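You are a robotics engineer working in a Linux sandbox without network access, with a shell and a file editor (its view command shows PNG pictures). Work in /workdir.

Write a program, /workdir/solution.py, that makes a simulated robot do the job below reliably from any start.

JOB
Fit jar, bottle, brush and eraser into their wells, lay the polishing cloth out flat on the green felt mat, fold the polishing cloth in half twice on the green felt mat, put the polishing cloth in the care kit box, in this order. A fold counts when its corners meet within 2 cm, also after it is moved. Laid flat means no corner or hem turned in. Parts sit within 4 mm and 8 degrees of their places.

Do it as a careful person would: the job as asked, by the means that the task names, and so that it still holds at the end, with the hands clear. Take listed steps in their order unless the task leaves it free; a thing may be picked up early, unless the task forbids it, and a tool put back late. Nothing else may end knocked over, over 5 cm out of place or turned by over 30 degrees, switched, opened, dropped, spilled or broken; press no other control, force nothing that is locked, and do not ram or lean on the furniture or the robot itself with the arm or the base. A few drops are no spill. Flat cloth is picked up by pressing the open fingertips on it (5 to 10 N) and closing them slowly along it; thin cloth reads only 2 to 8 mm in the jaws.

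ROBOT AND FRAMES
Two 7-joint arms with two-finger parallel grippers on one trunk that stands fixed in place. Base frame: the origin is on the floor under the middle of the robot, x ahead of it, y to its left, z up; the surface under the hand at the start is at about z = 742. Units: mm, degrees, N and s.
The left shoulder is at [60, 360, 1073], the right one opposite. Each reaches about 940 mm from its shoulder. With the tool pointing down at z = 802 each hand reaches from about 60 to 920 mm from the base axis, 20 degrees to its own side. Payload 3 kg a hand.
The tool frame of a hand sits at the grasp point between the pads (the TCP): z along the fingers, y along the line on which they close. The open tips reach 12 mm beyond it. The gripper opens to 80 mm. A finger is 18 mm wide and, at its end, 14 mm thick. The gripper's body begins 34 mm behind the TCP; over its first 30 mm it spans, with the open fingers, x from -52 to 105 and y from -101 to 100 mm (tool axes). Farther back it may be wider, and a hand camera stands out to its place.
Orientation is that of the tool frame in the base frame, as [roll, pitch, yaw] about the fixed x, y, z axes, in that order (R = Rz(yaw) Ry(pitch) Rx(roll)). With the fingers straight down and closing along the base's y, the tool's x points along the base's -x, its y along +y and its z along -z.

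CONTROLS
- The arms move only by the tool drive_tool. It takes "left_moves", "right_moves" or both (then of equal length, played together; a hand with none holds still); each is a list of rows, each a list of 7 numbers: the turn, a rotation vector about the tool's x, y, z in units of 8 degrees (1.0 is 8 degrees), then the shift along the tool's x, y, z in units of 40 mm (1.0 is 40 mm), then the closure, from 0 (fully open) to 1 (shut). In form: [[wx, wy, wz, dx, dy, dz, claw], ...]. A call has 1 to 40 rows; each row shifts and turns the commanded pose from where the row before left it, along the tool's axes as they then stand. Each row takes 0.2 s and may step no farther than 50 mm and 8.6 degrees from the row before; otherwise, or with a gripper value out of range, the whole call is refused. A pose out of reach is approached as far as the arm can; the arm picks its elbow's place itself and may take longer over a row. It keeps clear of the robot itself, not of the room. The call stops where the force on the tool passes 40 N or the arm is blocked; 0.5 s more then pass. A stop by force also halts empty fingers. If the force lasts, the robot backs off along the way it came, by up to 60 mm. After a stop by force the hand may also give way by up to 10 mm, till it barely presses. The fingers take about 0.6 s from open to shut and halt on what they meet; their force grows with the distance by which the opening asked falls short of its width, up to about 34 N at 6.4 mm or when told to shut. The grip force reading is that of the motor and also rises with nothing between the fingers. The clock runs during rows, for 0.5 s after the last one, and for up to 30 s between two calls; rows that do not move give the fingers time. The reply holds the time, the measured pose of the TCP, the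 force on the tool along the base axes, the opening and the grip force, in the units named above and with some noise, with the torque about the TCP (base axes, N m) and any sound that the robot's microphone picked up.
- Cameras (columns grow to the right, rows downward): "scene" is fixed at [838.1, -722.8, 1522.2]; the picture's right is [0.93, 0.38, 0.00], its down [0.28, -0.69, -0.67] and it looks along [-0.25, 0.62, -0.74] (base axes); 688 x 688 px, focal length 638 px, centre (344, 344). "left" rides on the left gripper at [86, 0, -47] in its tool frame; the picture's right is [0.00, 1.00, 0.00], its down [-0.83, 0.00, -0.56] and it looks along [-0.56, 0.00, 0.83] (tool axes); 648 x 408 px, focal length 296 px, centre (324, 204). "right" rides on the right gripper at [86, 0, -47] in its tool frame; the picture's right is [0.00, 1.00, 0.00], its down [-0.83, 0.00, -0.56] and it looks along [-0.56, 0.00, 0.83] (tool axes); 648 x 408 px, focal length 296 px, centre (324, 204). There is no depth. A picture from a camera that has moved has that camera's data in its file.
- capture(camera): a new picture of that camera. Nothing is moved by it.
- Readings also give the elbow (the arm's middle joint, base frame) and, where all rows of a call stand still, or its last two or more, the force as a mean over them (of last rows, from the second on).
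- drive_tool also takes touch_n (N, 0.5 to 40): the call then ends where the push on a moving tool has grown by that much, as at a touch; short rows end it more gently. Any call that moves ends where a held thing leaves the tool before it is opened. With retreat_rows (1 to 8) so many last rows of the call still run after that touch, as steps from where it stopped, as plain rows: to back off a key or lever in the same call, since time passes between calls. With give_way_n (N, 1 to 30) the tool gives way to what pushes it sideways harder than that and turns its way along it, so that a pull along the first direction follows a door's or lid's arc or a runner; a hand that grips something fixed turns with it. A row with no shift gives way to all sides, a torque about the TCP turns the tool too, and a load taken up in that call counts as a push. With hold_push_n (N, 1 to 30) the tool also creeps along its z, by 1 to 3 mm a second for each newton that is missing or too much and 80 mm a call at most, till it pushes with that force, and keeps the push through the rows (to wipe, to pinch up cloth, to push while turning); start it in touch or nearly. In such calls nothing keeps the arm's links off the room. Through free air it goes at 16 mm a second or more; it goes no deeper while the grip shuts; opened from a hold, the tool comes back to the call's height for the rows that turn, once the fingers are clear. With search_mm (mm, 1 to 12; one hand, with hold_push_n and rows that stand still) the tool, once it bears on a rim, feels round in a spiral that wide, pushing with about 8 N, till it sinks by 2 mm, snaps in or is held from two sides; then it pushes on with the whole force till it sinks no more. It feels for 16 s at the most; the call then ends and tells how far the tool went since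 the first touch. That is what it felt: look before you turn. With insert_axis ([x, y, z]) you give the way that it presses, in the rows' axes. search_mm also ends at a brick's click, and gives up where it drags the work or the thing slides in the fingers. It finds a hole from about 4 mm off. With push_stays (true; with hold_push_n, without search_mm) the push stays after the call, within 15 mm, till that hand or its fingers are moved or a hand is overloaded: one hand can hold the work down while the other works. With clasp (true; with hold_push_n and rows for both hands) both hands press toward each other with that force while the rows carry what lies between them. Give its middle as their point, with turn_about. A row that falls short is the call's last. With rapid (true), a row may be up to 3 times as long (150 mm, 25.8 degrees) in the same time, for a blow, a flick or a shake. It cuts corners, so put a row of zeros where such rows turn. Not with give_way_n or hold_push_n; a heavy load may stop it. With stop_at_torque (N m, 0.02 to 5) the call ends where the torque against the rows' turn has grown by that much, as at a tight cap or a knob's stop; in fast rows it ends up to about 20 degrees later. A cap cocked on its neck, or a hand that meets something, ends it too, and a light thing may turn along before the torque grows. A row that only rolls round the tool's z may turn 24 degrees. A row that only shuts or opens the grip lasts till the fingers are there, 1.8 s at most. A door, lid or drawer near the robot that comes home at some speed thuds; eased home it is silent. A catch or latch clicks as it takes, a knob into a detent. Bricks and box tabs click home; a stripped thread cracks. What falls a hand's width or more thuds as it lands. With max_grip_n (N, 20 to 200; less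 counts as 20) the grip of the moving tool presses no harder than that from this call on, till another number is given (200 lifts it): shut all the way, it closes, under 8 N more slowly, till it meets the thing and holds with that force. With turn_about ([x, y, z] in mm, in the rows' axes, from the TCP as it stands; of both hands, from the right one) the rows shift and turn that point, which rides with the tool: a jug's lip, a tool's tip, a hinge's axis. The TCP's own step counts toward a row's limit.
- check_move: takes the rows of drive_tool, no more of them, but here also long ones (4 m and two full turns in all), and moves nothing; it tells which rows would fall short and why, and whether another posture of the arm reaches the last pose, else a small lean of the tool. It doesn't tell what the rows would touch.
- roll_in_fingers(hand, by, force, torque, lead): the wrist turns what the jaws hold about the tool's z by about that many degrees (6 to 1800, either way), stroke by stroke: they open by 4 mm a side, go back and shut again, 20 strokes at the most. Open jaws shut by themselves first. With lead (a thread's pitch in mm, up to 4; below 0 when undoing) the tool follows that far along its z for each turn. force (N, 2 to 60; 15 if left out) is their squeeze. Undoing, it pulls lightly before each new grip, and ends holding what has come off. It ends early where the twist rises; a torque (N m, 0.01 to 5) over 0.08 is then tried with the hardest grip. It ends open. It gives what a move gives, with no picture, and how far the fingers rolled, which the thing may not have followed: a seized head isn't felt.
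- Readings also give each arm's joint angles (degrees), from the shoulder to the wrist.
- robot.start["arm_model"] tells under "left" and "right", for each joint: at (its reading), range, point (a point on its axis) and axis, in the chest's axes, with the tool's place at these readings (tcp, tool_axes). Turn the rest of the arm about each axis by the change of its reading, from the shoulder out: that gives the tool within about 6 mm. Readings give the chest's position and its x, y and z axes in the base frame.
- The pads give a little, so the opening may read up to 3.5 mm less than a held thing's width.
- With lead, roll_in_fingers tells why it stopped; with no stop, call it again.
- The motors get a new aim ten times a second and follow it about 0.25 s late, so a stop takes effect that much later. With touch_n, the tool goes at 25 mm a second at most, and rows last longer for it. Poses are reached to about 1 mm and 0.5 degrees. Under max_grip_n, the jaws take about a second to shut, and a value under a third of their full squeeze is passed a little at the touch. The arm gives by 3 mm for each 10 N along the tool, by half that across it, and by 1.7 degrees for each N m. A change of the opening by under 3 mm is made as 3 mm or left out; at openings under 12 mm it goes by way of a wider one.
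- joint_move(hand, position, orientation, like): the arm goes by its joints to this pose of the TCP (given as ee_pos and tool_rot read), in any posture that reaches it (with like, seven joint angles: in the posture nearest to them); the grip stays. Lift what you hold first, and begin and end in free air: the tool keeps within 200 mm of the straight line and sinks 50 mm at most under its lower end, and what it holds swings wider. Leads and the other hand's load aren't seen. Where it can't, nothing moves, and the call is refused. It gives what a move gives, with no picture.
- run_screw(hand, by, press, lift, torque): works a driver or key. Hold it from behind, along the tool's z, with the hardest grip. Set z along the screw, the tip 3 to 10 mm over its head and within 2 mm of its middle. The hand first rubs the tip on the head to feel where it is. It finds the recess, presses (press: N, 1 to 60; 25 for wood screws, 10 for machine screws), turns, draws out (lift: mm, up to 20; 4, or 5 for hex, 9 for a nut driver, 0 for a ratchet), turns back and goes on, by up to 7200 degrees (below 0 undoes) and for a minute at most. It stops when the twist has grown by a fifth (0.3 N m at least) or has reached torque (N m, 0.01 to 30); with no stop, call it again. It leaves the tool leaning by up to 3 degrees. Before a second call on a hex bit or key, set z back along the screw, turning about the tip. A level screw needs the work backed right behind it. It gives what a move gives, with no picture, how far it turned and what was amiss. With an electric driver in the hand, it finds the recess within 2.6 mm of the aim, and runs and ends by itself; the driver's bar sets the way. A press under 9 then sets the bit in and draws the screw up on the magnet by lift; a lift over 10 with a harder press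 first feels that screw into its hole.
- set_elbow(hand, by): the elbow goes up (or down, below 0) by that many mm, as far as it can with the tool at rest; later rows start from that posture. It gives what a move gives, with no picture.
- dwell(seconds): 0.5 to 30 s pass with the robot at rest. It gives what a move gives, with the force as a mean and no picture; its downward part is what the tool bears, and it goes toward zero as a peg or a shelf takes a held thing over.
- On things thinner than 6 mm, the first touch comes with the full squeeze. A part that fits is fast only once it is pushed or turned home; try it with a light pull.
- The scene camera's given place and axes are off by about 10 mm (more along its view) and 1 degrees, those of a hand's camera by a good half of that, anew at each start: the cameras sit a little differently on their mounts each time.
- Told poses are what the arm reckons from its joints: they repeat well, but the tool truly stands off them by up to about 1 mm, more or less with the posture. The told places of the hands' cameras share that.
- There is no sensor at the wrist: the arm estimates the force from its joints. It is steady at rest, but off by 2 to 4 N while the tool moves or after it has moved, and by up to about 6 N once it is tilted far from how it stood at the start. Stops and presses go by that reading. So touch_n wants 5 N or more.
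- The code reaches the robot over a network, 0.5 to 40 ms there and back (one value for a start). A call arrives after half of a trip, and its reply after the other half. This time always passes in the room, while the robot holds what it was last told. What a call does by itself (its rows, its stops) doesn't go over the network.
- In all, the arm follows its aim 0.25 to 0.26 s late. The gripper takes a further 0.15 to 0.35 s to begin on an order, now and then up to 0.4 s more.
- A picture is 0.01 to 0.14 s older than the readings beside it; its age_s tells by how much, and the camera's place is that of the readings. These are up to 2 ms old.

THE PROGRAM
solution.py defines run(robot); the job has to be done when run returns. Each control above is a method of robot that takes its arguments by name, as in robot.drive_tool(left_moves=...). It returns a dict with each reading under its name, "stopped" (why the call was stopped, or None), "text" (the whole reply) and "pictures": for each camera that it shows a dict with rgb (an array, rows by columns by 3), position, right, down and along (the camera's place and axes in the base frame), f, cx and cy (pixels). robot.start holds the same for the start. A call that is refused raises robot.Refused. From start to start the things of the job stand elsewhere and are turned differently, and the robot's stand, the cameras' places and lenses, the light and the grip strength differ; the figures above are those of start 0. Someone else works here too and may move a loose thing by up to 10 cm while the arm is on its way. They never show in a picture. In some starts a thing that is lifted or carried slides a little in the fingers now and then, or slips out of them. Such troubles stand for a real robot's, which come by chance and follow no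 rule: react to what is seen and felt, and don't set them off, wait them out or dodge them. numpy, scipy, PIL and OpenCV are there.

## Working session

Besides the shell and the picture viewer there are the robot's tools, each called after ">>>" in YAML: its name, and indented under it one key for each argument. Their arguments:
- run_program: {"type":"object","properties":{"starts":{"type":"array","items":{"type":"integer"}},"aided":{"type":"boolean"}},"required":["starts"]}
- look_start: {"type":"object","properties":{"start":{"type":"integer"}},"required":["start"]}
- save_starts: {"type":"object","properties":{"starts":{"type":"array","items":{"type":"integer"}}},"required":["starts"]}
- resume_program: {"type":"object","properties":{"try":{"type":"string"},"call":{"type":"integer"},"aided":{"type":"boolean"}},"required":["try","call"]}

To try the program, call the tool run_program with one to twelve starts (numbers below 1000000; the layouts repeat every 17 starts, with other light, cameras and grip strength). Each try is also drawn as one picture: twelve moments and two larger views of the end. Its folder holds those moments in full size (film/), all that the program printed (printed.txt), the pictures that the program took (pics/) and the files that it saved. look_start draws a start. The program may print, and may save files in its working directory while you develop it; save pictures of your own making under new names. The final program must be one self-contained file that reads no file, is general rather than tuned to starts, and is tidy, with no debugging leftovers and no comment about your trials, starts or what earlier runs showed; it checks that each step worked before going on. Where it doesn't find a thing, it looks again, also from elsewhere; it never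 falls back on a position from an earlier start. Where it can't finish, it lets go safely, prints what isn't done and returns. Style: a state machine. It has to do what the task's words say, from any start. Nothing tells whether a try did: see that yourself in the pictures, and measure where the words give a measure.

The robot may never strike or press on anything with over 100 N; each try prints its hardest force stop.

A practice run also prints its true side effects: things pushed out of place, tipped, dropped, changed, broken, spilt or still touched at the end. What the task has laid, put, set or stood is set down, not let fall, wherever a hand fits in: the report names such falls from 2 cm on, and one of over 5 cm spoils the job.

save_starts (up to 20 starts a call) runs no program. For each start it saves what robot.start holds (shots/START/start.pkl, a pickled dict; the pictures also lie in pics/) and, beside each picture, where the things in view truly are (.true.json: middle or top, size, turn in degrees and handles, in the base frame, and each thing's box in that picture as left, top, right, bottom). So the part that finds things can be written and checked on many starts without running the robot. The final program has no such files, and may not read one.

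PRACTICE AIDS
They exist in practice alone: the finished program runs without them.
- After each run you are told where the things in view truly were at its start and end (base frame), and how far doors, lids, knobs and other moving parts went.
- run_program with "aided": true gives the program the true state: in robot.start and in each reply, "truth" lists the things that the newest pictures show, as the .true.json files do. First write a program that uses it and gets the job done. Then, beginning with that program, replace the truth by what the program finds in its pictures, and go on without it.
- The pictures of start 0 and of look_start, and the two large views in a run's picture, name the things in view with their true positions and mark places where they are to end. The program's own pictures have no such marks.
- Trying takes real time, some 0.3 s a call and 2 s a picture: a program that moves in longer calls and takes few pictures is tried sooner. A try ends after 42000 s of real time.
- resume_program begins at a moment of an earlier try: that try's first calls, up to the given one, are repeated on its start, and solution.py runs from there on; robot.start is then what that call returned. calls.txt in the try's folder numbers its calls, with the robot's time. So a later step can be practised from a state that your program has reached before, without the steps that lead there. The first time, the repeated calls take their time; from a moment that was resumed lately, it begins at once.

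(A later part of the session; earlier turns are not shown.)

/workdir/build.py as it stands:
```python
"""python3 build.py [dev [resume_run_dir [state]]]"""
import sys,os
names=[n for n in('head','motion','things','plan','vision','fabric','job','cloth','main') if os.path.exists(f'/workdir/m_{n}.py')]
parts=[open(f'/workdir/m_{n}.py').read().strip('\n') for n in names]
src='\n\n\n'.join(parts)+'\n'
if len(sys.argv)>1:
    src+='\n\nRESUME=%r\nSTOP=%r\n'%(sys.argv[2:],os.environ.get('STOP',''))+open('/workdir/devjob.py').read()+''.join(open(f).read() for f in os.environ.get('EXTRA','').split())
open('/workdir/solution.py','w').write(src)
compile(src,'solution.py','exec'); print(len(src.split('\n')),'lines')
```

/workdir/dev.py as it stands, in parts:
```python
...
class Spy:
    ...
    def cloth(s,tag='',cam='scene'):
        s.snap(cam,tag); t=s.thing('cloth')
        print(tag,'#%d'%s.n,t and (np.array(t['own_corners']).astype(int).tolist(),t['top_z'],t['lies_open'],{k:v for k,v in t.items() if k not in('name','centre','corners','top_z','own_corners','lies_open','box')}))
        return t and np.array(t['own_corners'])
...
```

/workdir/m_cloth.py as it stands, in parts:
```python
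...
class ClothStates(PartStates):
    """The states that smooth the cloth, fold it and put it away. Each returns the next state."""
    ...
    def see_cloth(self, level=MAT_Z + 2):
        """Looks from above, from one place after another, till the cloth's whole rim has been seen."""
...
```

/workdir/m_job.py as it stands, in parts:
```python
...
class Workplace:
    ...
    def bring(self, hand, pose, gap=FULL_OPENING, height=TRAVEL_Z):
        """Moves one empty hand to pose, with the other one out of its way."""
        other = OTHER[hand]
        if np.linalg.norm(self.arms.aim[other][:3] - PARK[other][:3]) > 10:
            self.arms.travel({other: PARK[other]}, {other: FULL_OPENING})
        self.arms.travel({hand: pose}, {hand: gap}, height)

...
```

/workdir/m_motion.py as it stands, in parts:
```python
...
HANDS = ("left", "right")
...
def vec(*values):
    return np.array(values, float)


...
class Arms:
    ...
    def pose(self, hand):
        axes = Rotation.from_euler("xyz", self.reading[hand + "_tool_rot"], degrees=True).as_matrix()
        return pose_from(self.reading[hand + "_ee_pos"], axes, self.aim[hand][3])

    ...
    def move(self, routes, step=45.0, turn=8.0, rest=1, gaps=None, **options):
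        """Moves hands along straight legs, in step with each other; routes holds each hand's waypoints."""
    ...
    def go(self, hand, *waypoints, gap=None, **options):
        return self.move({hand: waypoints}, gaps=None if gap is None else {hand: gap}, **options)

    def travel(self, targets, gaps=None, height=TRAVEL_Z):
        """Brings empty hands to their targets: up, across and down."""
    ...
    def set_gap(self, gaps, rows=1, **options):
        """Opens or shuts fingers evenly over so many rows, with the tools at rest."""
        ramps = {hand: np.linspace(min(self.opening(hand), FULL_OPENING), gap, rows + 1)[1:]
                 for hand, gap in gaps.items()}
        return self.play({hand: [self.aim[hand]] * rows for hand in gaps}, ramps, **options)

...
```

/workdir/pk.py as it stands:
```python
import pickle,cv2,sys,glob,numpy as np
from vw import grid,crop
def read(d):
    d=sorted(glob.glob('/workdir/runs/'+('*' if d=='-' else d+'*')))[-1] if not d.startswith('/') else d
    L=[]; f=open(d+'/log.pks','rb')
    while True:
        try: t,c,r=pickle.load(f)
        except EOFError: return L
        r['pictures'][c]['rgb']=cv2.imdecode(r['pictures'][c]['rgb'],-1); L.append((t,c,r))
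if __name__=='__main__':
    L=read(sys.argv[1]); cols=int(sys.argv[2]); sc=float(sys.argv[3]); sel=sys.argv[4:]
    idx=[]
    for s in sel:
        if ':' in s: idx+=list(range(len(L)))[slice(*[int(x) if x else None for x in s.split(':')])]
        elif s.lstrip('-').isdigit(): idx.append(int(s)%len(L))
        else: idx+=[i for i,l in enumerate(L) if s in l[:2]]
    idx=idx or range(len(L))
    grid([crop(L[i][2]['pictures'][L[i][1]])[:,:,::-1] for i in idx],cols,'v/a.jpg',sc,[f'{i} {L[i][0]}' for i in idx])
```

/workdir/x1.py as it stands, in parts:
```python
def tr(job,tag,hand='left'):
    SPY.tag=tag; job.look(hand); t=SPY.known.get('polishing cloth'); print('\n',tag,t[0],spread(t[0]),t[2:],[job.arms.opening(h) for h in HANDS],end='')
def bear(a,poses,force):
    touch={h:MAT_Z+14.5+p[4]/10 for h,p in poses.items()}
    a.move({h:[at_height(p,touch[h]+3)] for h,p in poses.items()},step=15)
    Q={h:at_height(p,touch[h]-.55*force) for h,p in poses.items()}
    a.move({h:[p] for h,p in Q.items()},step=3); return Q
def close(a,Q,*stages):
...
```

View /workdir/v/a.jpg

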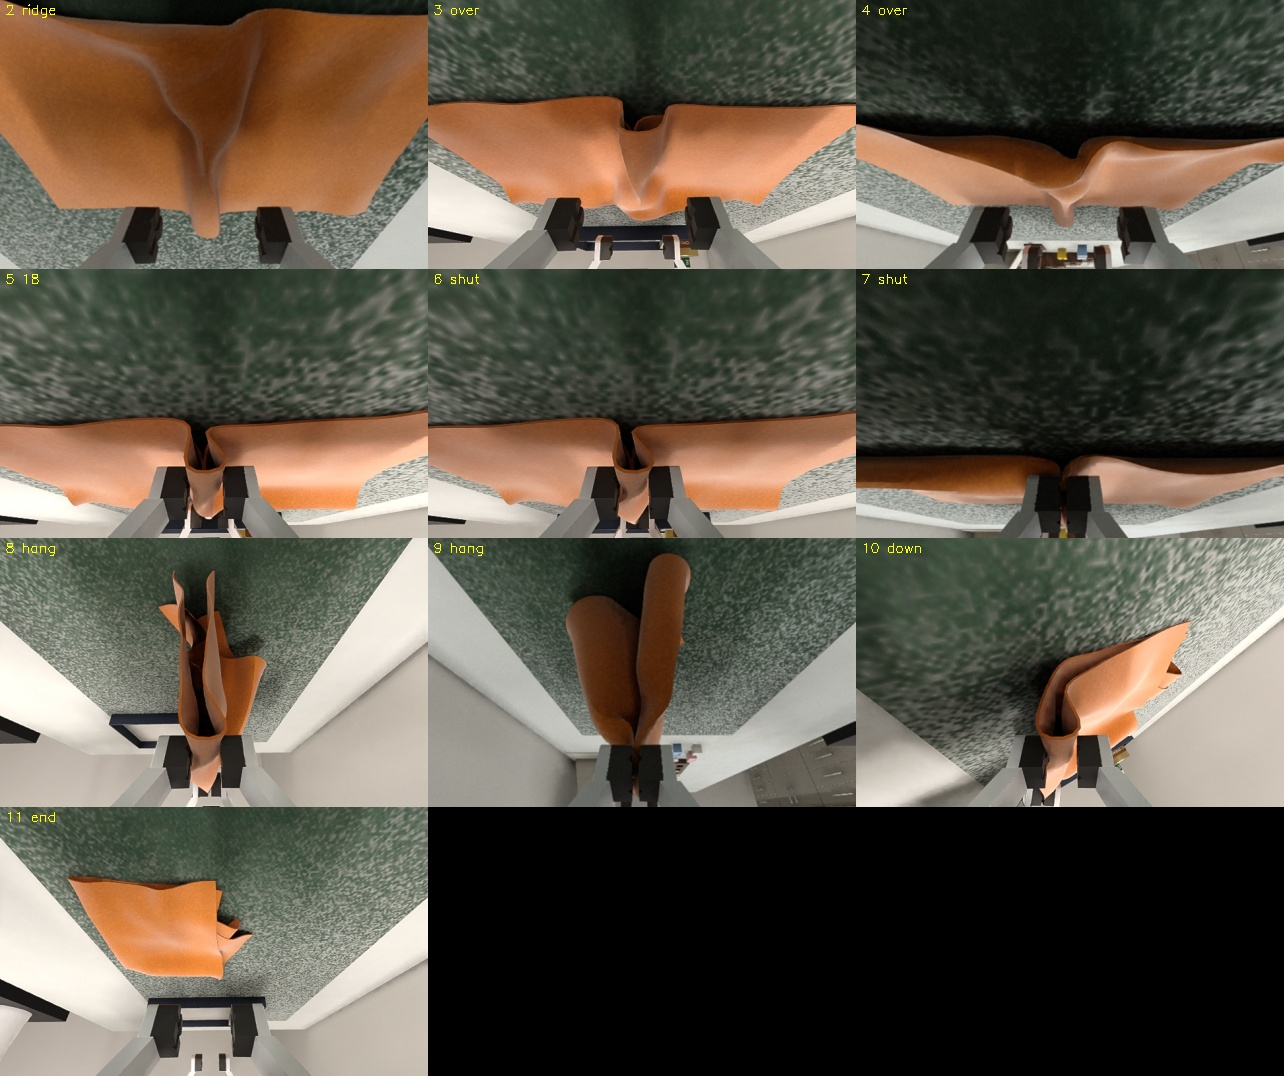

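```bash
cd /workdir; grep -vE "pic|truth" runs/059_start21/trace.txt | sed -n '10,26p' | sed -E 's/\[-?1[78][0-9.]*, [^]]*\] //g; s/the commanded pose is now the measured one//' | cut -c1-260; python3 pk.py 059 3 0.66 2:
```

```text
#11 t=386.8 real 6 n=3   | l [672.5, 55.0, 762.4] F[0.9, 0.0, 1.6] o55.7 g0 | r [670.4, -70.8, 761.3] F[1.6, 1.2, -1.1] o53.1 g0
#12 t=388.5 real 18 n=6   | l [673.9, 54.8, 759.0] F[-2.1, 2.1, 19.0] o52.5 g0 | r [671.5, -70.6, 757.4] F[-5.6, -2.0, 21.9] o53.4 g2
#13 t=391.3 real 35 n=4 {'max_grip_n': 200} stopped in row 4 (left hand): the held thing left the tool;  | l [675.4, 54.6, 759.5] F[0.0, -0.2, 4.3] o32.5 g0 | r [671.5, -70.5, 757.6] F[0.9, 0.2, 2.9] o32.8 g0
#14 t=392.3 real 12 n=2   | l [675.6, 54.6, 759.0] F[0.4, -3.0, 20.9] o32.5 g0 | r [671.8, -70.4, 757.4] F[-2.8, -1.7, 18.7] o33.1 g2
#16 t=393.7 real 19 n=3 {'max_grip_n': 200}  | l [674.5, 54.7, 758.9] F[-0.3, -2.7, 19.2] o17.1 g4 | r [671.1, -69.6, 757.7] F[-3.6, -0.9, 21.0] o17.7 g7
#17 t=395.9 real 35 n=1 {'max_grip_n': 20}  | l [674.0, 55.0, 758.9] F[-2.3, -2.1, 20.2] o3.8 g23 | r [672.2, -69.6, 757.8] F[-0.8, -0.6, 19.5] o13.0 g17
#20 t=397.4 real 19 n=14  stopped in row 4 (right hand): the held thing left the tool;  | l [672.3, 55.9, 804.5] F[0.2, 0.3, 1.2] o3.8 g23 | r [670.5, -70.1, 804.6] F[1.3, 1.2, -1.1] o0.0 g24
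#23 t=402.9 real 82 n=24   | l [553.2, 57.5, 784.1] [150.2, 20.0, 88.8] F[0.1, 1.5, -0.2] o3.8 g23 | r [551.0, -68.6, 784.4] [-150.2, 20.0, -90.9] F[1.2, 0.3, -1.9] o0.0 g24
#25 t=404.1 real 14 n=1   | l [553.3, 57.4, 784.3] [150.2, 20.0, 88.8] F[-0.1, 1.4, 0.1] o23.8 g0 | r [551.1, -68.5, 784.0] [-150.2, 20.0, -90.9] F[1.7, 0.8, -0.7] o24.1 g0
#26 t=405.3 real 11 n=3   | l [523.1, 58.4, 815.1] [150.2, 20.1, 88.9] F[0.7, 1.6, -1.1] o23.8 g0 | r [521.2, -68.0, 814.2] [-150.2, 20.0, -90.9] F[0.9, 0.2, -2.1] o24.1 g0
#27 t=407.1 real 5 n=4   | l [673.1, 106.3, 890.1] F[0.9, 1.3, 0.3] o23.8 g0 | r [670.4, -120.7, 889.5] F[0.7, 1.1, -0.7] o24.1 g0
   cpu 0.8
#29 t=407.9 real 2 n=1   | l [673.9, 105.7, 890.1] F[1.0, 0.5, 0.0] o23.8 g0 | r [669.9, -120.5, 889.3] F[0.0, 2.3, 0.2] o24.1 g0
#30 t=411.2 real 10 n=13   | l [429.5, 420.4, 999.9] F[0.1, -1.0, 2.3] o80.0 g0 | r [430.3, -439.3, 1002.0] F[0.6, 1.9, -0.5] o80.0 g0
```

View /workdir/v/a.jpg

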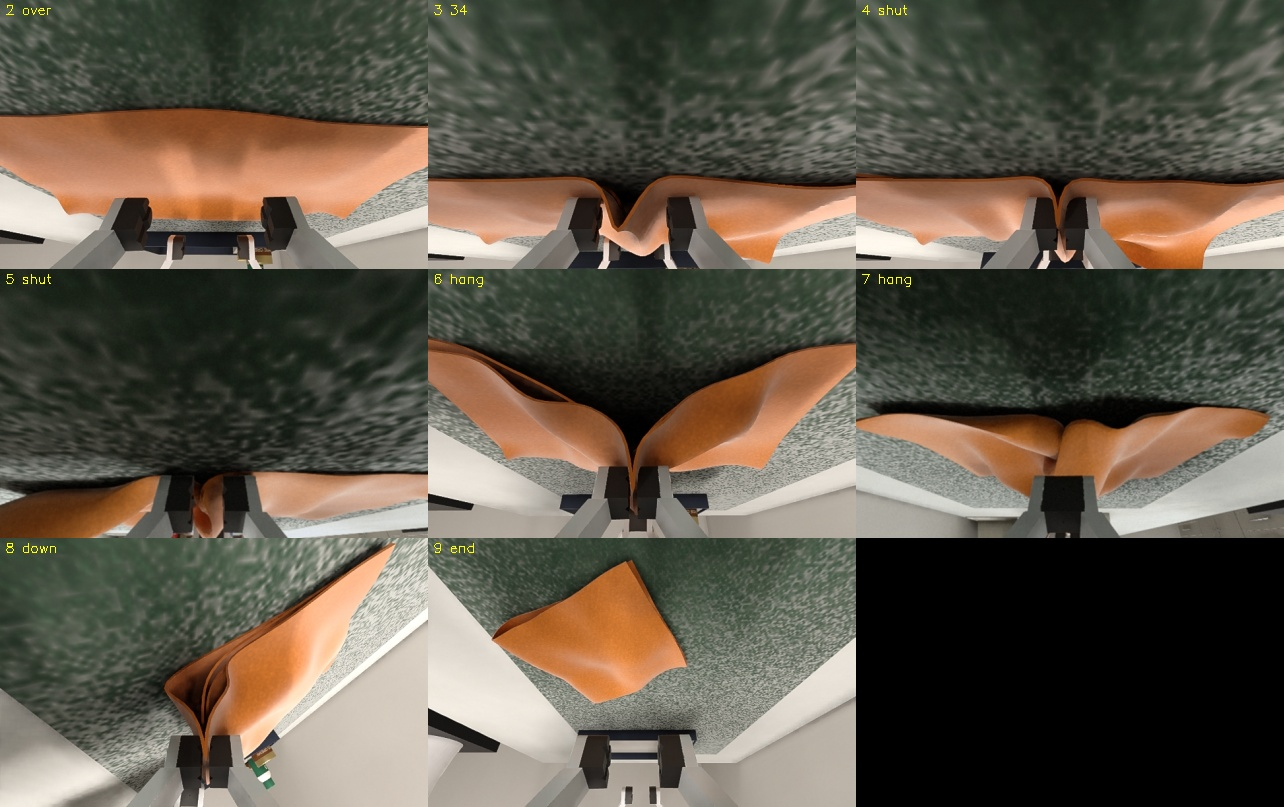

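```bash
cd /workdir; python3 - <<'E'
s=open('x1.py').read()
s=s[:s.index('    end,z=')]+'''    for pitch in (20,26):
        P={'left':vec(670,75,900,-90,pitch,0),'right':vec(670,-75,900,90,pitch,0)}
        a.travel(P,dict.fromkeys(HANDS,54))
        for D in (125,115,105,95):
            st=a.move({'left':[vec(670,D/2,900,-90,pitch,0)],'right':[vec(670,-D/2,900,90,pitch,0)]},step=10)
            print(pitch,D,a.pose('left').round(1),a.pose('right').round(1),st)
            if st: break
        a.move({h:[P[h]] for h in P})
    h='left'; P=vec(*(L+d*20),790,yaw-90,20,-.6)
    self.bring(h,P,54); Q=bear(a,{h:P},20); close(a,Q,34,18,0); tr(self,'shut')
    def W(*rows): return [vec(*(P[:2]+u*s+d*w),z,P[3],p,t) for s,w,z,p,t in rows]
    a.go(h,*W((0,0,800,15,0),(0,20,860,0,0)),step=22); tr(self,'860'); SPY.capture(camera='scene')
    a.go(h,*W((-30,50,920,-15,0),(-110,60,965,-25,0)),step=22,rest=2); tr(self,'hang'); SPY.capture(camera='scene')
    a.go(h,*W((-100,60,945,-25,0),(-50,60,920,-25,5),(0,60,880,-25,12),(60,60,830,-25,20)),step=15,rest=0); tr(self,'half'); SPY.capture(camera='scene')
    a.go(h,*W((105,60,798,-25,28),(130,60,790,-25,28)),step=15,rest=0); tr(self,'down')
    a.set_gap({h:24}); a.go(h,*W((160,60,820,-25,28)),step=15,rest=0); self.cloth.centre=L+u*60+d*60; self.see_cloth(); tr(self,'end','right')
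ClothStates.fold_twice=fold_twice
'''
open('x1.py','w').write(s)
E
EXTRA=x1.py python3 build.py dev 058 fold_twice
```

```text
1662 lines
```

>>> resume_program:
  try: "058_start21"
  call: 279
  aided: true

```text
start 21: the program ran to its end; ended at 437 s after 53 calls; force stops 0; side effects: none; picture: runs/062_start21/film.png
truly, at the start (base frame, mm): shoe cream jar middle [575.0, 49.0, 763.0], turned 173.0 degrees; sole wash bottle middle [753.0, 34.0, 788.0], turned 107.0 degrees; polish brush middle [727.0, -106.0, 760.0], turned 113.0 degrees; suede eraser middle [575.0, -182.0, 758.0], turned 45.0 degrees; polishing cloth middle [705.0, 215.0, 753.0], its own corners [[593.0, 294.0, 744.0], [530.0, 177.0, 743.0], [818.0, 170.0, 743.0], [873.0, 269.0, 750.0]], 38% lying open; green felt mat top [710.0, -65.0, 742.0], turned 90.0 degrees; care kit box top [616.0, -370.0, 746.0], turned -90.0 degrees; care kit box middle [655.0, -370.0, 755.0], turned -90.0 degrees; number one cube middle [580.0, 490.0, 754.0], turned -96.0 degrees; harbour style block middle [642.0, 495.0, 754.0], turned -87.0 degrees
truly, at the end (base frame, mm): shoe cream jar middle [757.0, -304.0, 771.0], turned 173.0 degrees; sole wash bottle middle [757.0, -361.0, 796.0], turned 108.0 degrees; polish brush middle [773.0, -428.0, 768.0], turned 90.0 degrees; suede eraser middle [736.0, -427.0, 766.0], turned 90.0 degrees; polishing cloth middle [637.0, 6.0, 755.0], its own corners [[524.0, 86.0, 748.0], [812.0, 16.0, 754.0], [623.0, 109.0, 743.0], [636.0, 74.0, 743.0]], 35% lying open; green felt mat top [710.0, -65.0, 742.0], turned 90.0 degrees; care kit box top [616.0, -370.0, 746.0], turned -90.0 degrees; dune style block middle [580.0, 580.0,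 754.0], turned -90.0 degrees; care kit box middle [655.0, -370.0, 755.0], turned -90.0 degrees
fold_twice width 152.52950534240907 -1.126984725477925
20 125 [669.8  62.1 901.7 -90.1  20.3   0. ] [669.7 -62.3 900.1  90.   20.1  -0.1] None
20 115 [669.8  57.3 901.8 -90.1  20.3   0. ] [670.  -57.4 900.2  90.   20.1  -0.1] None
20 105 [669.4  51.4 901.5 -90.1  20.3   0. ] [670.3 -53.4 900.2  90.   20.1  -0.1] None
20 95 [669.9  46.4 901.3 -90.1  20.3   0. ] [670.2 -48.  900.4  90.1  20.1  -0.1] None
26 125 [669.9  62.9 899.9 -90.2  25.8   0.2] [669.6 -62.8 900.4  90.   25.8   0.2] None
26 115 [670.   57.5 900.  -90.2  25.8   0.2] [669.6 -58.  900.2  90.   25.8   0.2] None
26 105 [670.1  52.5 899.6 -90.2  25.8   0.2] [669.3 -52.7 900.3  90.   25.8   0.2] None
26 95 [669.7  47.4 899.7 -90.2  25.8   0.2] [669.4 -47.9 900.4  90.   25.8   0.1] None

 shut [[530, 82, 743], [816, 68, 744], [801, 85, 743], [553, 96, 744]] [286, 23, 248, 27, 271, 264] (0.49, 764.0) [2.6, 80.0]
 860 [[528, 82, 743], [817, 68, 744], [726, 105, 743], [637, 111, 743]] [289, 98, 89, 113, 199, 185] (0.46, 874.0) [2.3, 80.0]
 hang [[530, 74, 743], [817, 68, 744], [757, 99, 830], [753, 98, 830]] [287, 109, 4, 241, 244, 111] (0.3, 960.0) [2.3, 80.0]
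 half [[530, 74, 743], [817, 68, 744], [762, 99, 831], [758, 96, 830]] [287, 107, 5, 245, 249, 108] (0.29, 960.0) [2.3, 80.0]
 down [[524, 86, 747], [812, 16, 751], [622, 108, 743], [636, 73, 744]] [296, 211, 38, 113, 101, 185] (0.33, 811.0) [2.3, 80.0]
 end [[524, 86, 748], [812, 16, 754], [623, 109, 743], [636, 74, 743]] [296, 211, 37, 113, 102, 186] (0.35, 801.0) [80.0, 80.0]
```

```bash
cd /workdir; python3 pk.py 062 3 0.66 2:
```

```text
(no output)
```

View /workdir/v/a.jpg

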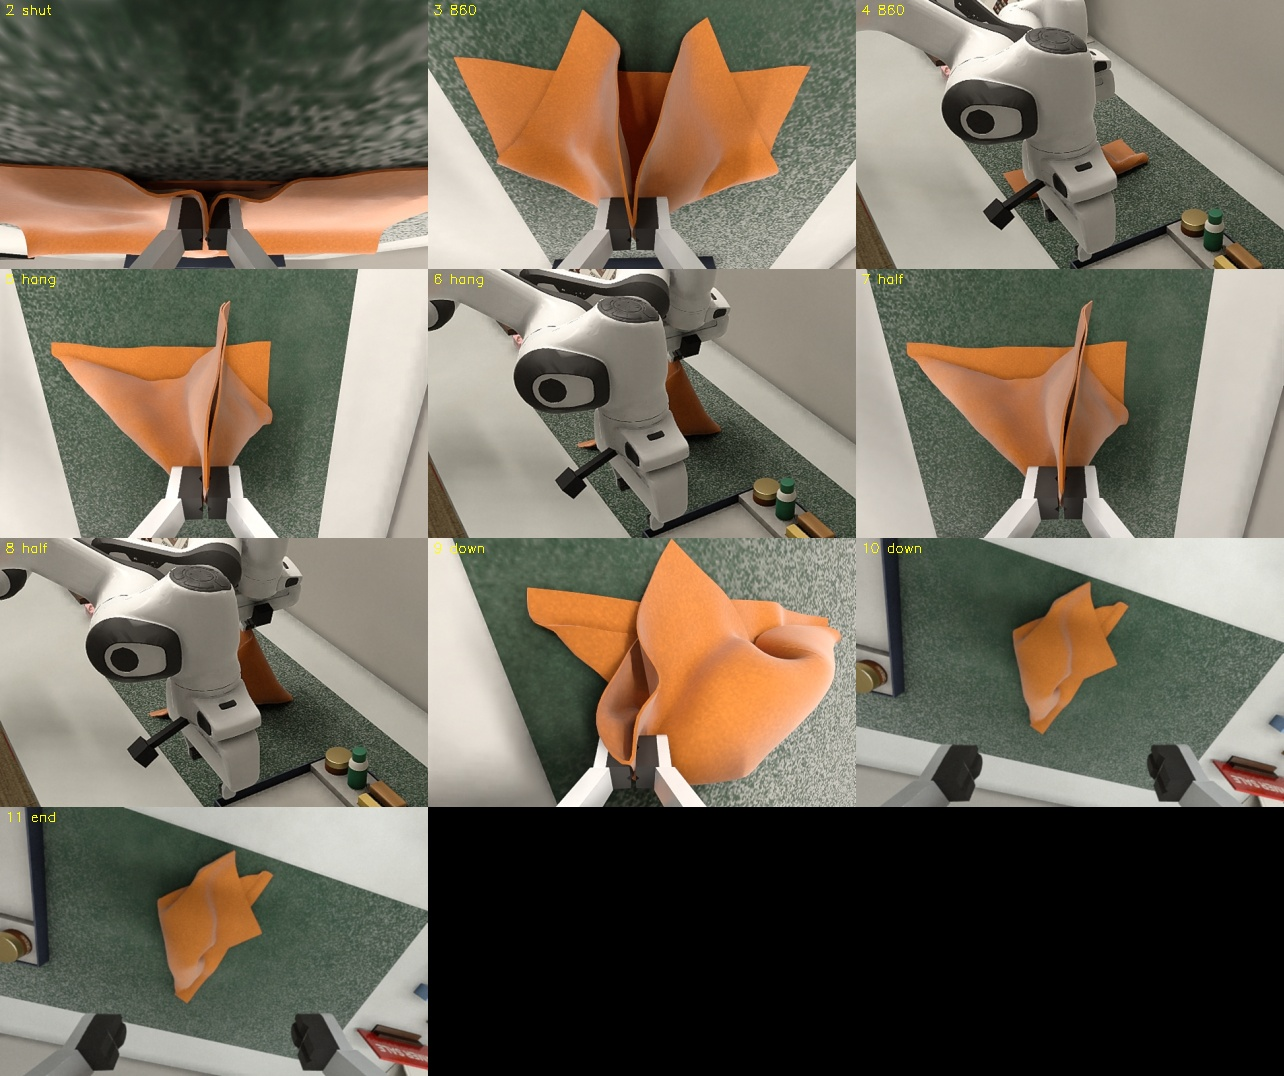

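```bash
cd /workdir; for n in 038 039 041 042 043; do d=runs/${n}_start10; echo "== $n"; sed -n '4,14p' $d/solution.py | grep -vE "^ *(try|C=r|L=\(|def both|both)" | sed 's/^ *//' | cut -c1-190; python3 - $d <<'E'
import sys,re,numpy as np
for l in open(sys.argv[1]+'/printed.txt'):
    m=re.match(r'(\S+) #\d+ \((\[\[.*\]\]), ([\d.]+)',l)
    if m:
        C=np.array(eval(m[2])); print('  ',m[1],'lower near/far',C[0,0]-533,837-C[1,0],'upper',C[3,0]-527,832-C[2,0],'top',m[3],end=';')
    else: print(l.strip()[:60],end=';')
print()
E
done
```

```text
== 038
r=Spy(robot); a=Arms(r)
n=int(os.path.basename(os.getcwd())[:3])
gr,gl,dr,force,mode={38:(52,52,122,20,'both'),39:(52,52,122,20,'left')}[n]
M=(L+R)/2+u*2
P={'left':vec(*(M+d*28),0,yaw-180,20,-.6*force/16),'right':vec(*(M+d*dr),0,yaw,20,.4*force/16)}
a.move({h:[at_height(P[h],800)] for h in P},gaps={'left':gl,'right':gr})
for hs in ([HANDS] if mode=='both' else [['left'],['right']]):
Q=bear(a,{h:P[h] for h in hs},force)
   0 lower near/far 0 0 upper 0 0 top 763.0;   36 lower near/far 9 9 upper 10 8 top 764.0;   16 lower near/far 18 18 upper 20 19 top 765.0;3.0 2.0;   pinched lower near/far 23 22 upper 25 37 top 765.0;   800 lower near/far 29 37 upper 31 67 top 803.0;   hang lower near/far 226 48 upper 210 65 top 918.0;2.8 2.0;
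== 039
r=Spy(robot); a=Arms(r)
n=int(os.path.basename(os.getcwd())[:3])
gr,gl,dr,force,mode={38:(52,52,122,20,'both'),39:(52,52,122,20,'left')}[n]
M=(L+R)/2+u*2
P={'left':vec(*(M+d*28),0,yaw-180,20,-.6*force/16),'right':vec(*(M+d*dr),0,yaw,20,.4*force/16)}
a.move({h:[at_height(P[h],800)] for h in P},gaps={'left':gl,'right':gr})
for hs in ([HANDS] if mode=='both' else [['left'],['right']]):
Q=bear(a,{h:P[h] for h in hs},force)
   0 lower near/far 0 0 upper 0 0 top 763.0;   36 lower near/far 10 8 upper 10 7 top 763.0;   16 lower near/far 16 17 upper 20 18 top 766.0;   36 lower near/far 15 15 upper 19 17 top 766.0;   16 lower near/far 13 15 upper 17 17 top 765.0;2.4 2.8;   pinched lower near/far 13 15 upper 22 33 top 771.0;   800 lower near/far 18 26 upper 39 48 top 821.0;   hang lower near/far 153 72 upper 211 58 top 935.0;2.2 2.8;
== 041
r=Spy(robot); a=Arms(r); force=16
M=(L+R)/2+u*0.5
P={'left':vec(*(M+d*28),0,yaw-180,20,-.6*force/16),'right':vec(*(M+d*122),0,yaw,20,.4*force/16)}
Q=bear(a,P,force,gap=60); close_in(a,Q,36); r.cloth('s1','left'); r.snap('right')
a.move({h:[at_height(P[h],764)] for h in P},step=8,rest=0)
Q=bear(a,P,force,gap=74); r.cloth('again','left')
for g in (48,22):
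close_in(a,Q,g); r.cloth(str(g),'left')
   0 lower near/far 0 0 upper 0 0 top 763.0;   s1 lower near/far 13 13 upper 14 13 top 763.0;   again lower near/far 11 3 upper 11 3 top 760.0;   48 lower near/far 25 13 upper 26 13 top 778.0;   22 lower near/far 32 22 upper 38 25 top 783.0;4.6 4.2;   pinched lower near/far 26 22 upper 37 38 top 785.0;   800 lower near/far 35 35 upper 52 52 top 825.0;   hang lower near/far 236 49 upper 225 48 top 920.0;4.6 4.0;
== 042
r=Spy(robot); a=Arms(r); force=20
n=int(os.path.basename(os.getcwd())[:3]); two=n==43
M=(L+R)/2+u*0.5
P={'left':vec(*(M+d*12),0,yaw-180,20,-.6*force/16),'right':vec(*(M+d*124),0,yaw,20,.4*force/16)}
Q=bear(a,P,force,gap=60 if two else 54); close_in(a,Q,34); r.cloth('s1','left')
if two:
a.move({h:[at_height(P[h],764)] for h in P},step=8,rest=0)
Q=bear(a,P,force,gap=76)
   0 lower near/far 0 0 upper 0 0 top 763.0;   s1 lower near/far 10 9 upper 13 10 top 762.0;   18 lower near/far 17 14 upper 21 18 top 764.0;3.6 2.2;   pinched lower near/far 22 18 upper 27 23 top 765.0;   800 lower near/far 30 34 upper 34 39 top 804.0;   hang lower near/far 230 48 upper 223 42 top 909.0;3.6 2.2;
== 043
r=Spy(robot); a=Arms(r); force=20
n=int(os.path.basename(os.getcwd())[:3]); two=n==43
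M=(L+R)/2+u*0.5
P={'left':vec(*(M+d*12),0,yaw-180,20,-.6*force/16),'right':vec(*(M+d*124),0,yaw,20,.4*force/16)}
Q=bear(a,P,force,gap=60 if two else 54); close_in(a,Q,34); r.cloth('s1','left')
if two:
a.move({h:[at_height(P[h],764)] for h in P},step=8,rest=0)
Q=bear(a,P,force,gap=76)
   0 lower near/far 0 0 upper 0 0 top 763.0;   s1 lower near/far 13 12 upper 14 14 top 763.0;   18 lower near/far 46 40 upper 45 43 top 779.0;4.0 5.2;   pinched lower near/far 48 45 upper 50 64 top 781.0;   800 lower near/far 43 56 upper 52 89 top 823.0;   hang lower near/far 229 61 upper 223 49 top 927.0;3.2 3.6;
```

```bash
cd /workdir && ls && wc -l m_*.py x1.py devjob.py build.py && cat m_motion.py
```

```text
__pycache__
build.py
dev.py
dev_drop.py
devjob.py
ed.py
geo.py
lib0.py
m_cloth.py
m_fabric.py
m_head.py
m_job.py
m_main.py
m_motion.py
m_plan.py
m_things.py
m_vision.py
mont.py
pics
pk.py
rect.py
runs
shots
solution.py
start0
t1.py
t10.py
t11.py
t2.py
t3.py
t4.py
t5.py
t6.py
t7.py
t8.py
t9.py
t_plan.py
tl.py
tv.py
tv2.py
tv3.py
tv4.py
v
v2.sh
vw.py
x1.py
zm.py
  227 m_cloth.py
   78 m_fabric.py
   13 m_head.py
  347 m_job.py
   21 m_main.py
  168 m_motion.py
  174 m_plan.py
   86 m_things.py
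  414 m_vision.py
   45 x1.py
   71 devjob.py
    9 build.py
 1653 total
# ---------------------------------------------------------------------------
# Poses and motion
#
# A pose is [x, y, z, yaw, pitch, roll]. All zero angles: fingers down, closing
# along the base's y, camera on the robot's side. Pitch swings the fingertips
# away from the camera, roll swings them to the left.
# ---------------------------------------------------------------------------

HANDS = ("left", "right")
FINGERS_DOWN = np.diag([-1.0, 1.0, -1.0])
FULL_OPENING = 80.0
TIP_LENGTH = 12.0
TRAVEL_Z = 890.0
UP = np.array([0.0, 0.0, 1.0])


def vec(*values):
    return np.array(values, float)


def unit(v):
    return v / (np.linalg.norm(v, axis=-1, keepdims=True) + 1e-9)


def heading(degrees):
    return vec(math.cos(math.radians(degrees)), math.sin(math.radians(degrees)))


def bearing(v):
    return math.degrees(math.atan2(v[1], v[0]))


def wrap(degrees, period=360.0):
    return (degrees + period / 2) % period - period / 2


def turned(yaw, pitch=0.0, roll=0.0):
    return Rotation.from_euler("ZYX", [yaw, -pitch, roll], degrees=True).as_matrix()


def tool_axes(pose):
    return turned(*pose[3:]) @ FINGERS_DOWN


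def pose_from(position, axes, near_yaw):
    yaw, pitch, roll = Rotation.from_matrix(axes @ FINGERS_DOWN).as_euler("ZYX", degrees=True)
    return vec(*position, near_yaw + wrap(yaw - near_yaw), -pitch, roll)


def raised(pose, by):
    return pose + vec(0, 0, by, 0, 0, 0)


def at_height(pose, z):
    return raised(pose, z - pose[2])


class Arms:
    """Drives both arms through base-frame poses and keeps their last readings."""

    def __init__(self, robot):
        self.robot = robot
        self.reading = robot.start
        self.aim = {hand: np.zeros(6) for hand in HANDS}
        self.aim = {hand: self.pose(hand) for hand in HANDS}
        self.gap = {hand: self.opening(hand) for hand in HANDS}

    def pose(self, hand):
        axes = Rotation.from_euler("xyz", self.reading[hand + "_tool_rot"], degrees=True).as_matrix()
        return pose_from(self.reading[hand + "_ee_pos"], axes, self.aim[hand][3])

    def opening(self, hand):
        return self.reading[hand + "_opening"]

    def force(self, hand):
        return np.array(self.reading[hand + "_force"], float)

    def rows(self, start, poses, gaps):
        rows = []
        for pose, gap in zip(poses, gaps):
            axes = tool_axes(start)
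            turn = Rotation.from_matrix(axes.T @ tool_axes(pose)).as_rotvec(degrees=True) / 8
            shift = axes.T @ (pose[:3] - start[:3]) / 40
            rows.append([*turn.tolist(), *shift.tolist(), float(np.clip(1 - gap / FULL_OPENING, 0, 1))])
            start = pose
        return rows

    def play(self, paths, gaps=None, **options):
        """Runs one pose a row for each hand in paths. Returns why it stopped, or None."""
        count = len(next(iter(paths.values())))
        gaps = {hand: np.broadcast_to((gaps or {}).get(hand, self.gap[hand]), count) for hand in paths}
        for first in range(0, count, 40):
            part = slice(first, first + 40)
            moves = {hand + "_moves": self.rows(self.aim[hand], paths[hand][part], gaps[hand][part])
                     for hand in paths}
            self.reading = self.robot.drive_tool(**moves, **options)
            stopped = self.reading["stopped"] or ("out of reach" in self.reading["text"] and "out of reach")
            for hand in paths:
                self.aim[hand] = np.array(paths[hand][part][-1], float)
                self.gap[hand] = float(gaps[hand][part][-1])
                if stopped or "hold_push_n" in options:
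                    self.aim[hand] = self.pose(hand)
                    self.aim[hand][2] -= 0.3 * max(0.0, self.force(hand)[2])
            if stopped:
                return stopped
        return None

    def move(self, routes, step=45.0, turn=8.0, rest=1, gaps=None, **options):
        """Moves hands along straight legs, in step with each other; routes holds each hand's waypoints."""
        routes = {hand: np.vstack([self.aim[hand], route]) for hand, route in routes.items()}
        paths = {hand: [] for hand in routes}
        for leg in range(len(next(iter(routes.values()))) - 1):
            changes = [route[leg + 1] - route[leg] for route in routes.values()]
            count = max(max(np.linalg.norm(c[:3]) / step, np.linalg.norm(c[3:]) / turn) for c in changes)
            count = math.ceil(count - 1e-6)
            for hand, route in routes.items():
                paths[hand] += list(np.linspace(route[leg], route[leg + 1], count + 1)[1:])
        for hand, path in paths.items():
            path += [routes[hand][-1]] * (rest if path else max(rest, 1))
        return self.play(paths, gaps, **options)

    def go(self, hand, *waypoints, gap=None, **options):
        return self.move({hand: waypoints}, gaps=None if gap is None else {hand: gap}, **options)

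    def travel(self, targets, gaps=None, height=TRAVEL_Z):
        """Brings empty hands to their targets: up, across and down."""
        self.move({hand: [at_height(self.aim[hand], max(self.aim[hand][2], height))] for hand in targets}, step=35)
        for hand in targets:
            self.aim[hand] = self.pose(hand)
        above = {hand: [at_height(pose, max(pose[2], height))] for hand, pose in targets.items()}
        if self.move(above, gaps=gaps):
            self.move(above, gaps=gaps)
        if any(pose[2] < height for pose in targets.values()):
            self.move({hand: [pose] for hand, pose in targets.items()}, step=35)

    def set_gap(self, gaps, rows=1, **options):
        """Opens or shuts fingers evenly over so many rows, with the tools at rest."""
        ramps = {hand: np.linspace(min(self.opening(hand), FULL_OPENING), gap, rows + 1)[1:]
                 for hand, gap in gaps.items()}
        return self.play({hand: [self.aim[hand]] * rows for hand in gaps}, ramps, **options)

    def home_in(self, hand, pose, point=(0, 0, 0), tolerance=0.4, tries=5):
        """Corrects the aim until a point (tool frame) of the measured pose is over its place at pose."""
        wanted = pose[:3] + tool_axes(pose) @ point
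        for _ in range(tries):
            now = self.pose(hand)
            miss = vec(*(wanted - now[:3] - tool_axes(now) @ point), *(pose[3:] - now[3:]))
            if np.linalg.norm(miss[:2]) < tolerance and abs(miss[3]) < 0.4:
                break
            self.go(hand, self.aim[hand] + miss * vec(0.8, 0.8, 0.5, 0.8, 0.3, 0.3), rest=1)
        return np.linalg.norm(miss[:2])


SHOULDERS = {"left": vec(60, 360, 1073), "right": vec(60, -360, 1073)}
WRIST_REACH = 706.0
YAW_RANGE = {"left": (-195.0, 105.0), "right": (-105.0, 195.0)}


def reach_margin(hand, pose):
    """How far (mm) the wrist is from full stretch; negative too where the last joint runs out."""
    along = tool_axes(pose)[:, 2]
    outward = pose[:3] - 207 * along - SHOULDERS[hand]
    wrist = outward - 88 * unit(outward - along * (outward @ along))
    low, high = YAW_RANGE[hand]
    twist = pose[3] - bearing(outward)
    return min(WRIST_REACH - np.linalg.norm(wrist), 2 * (twist - low), 2 * (high - twist))
```

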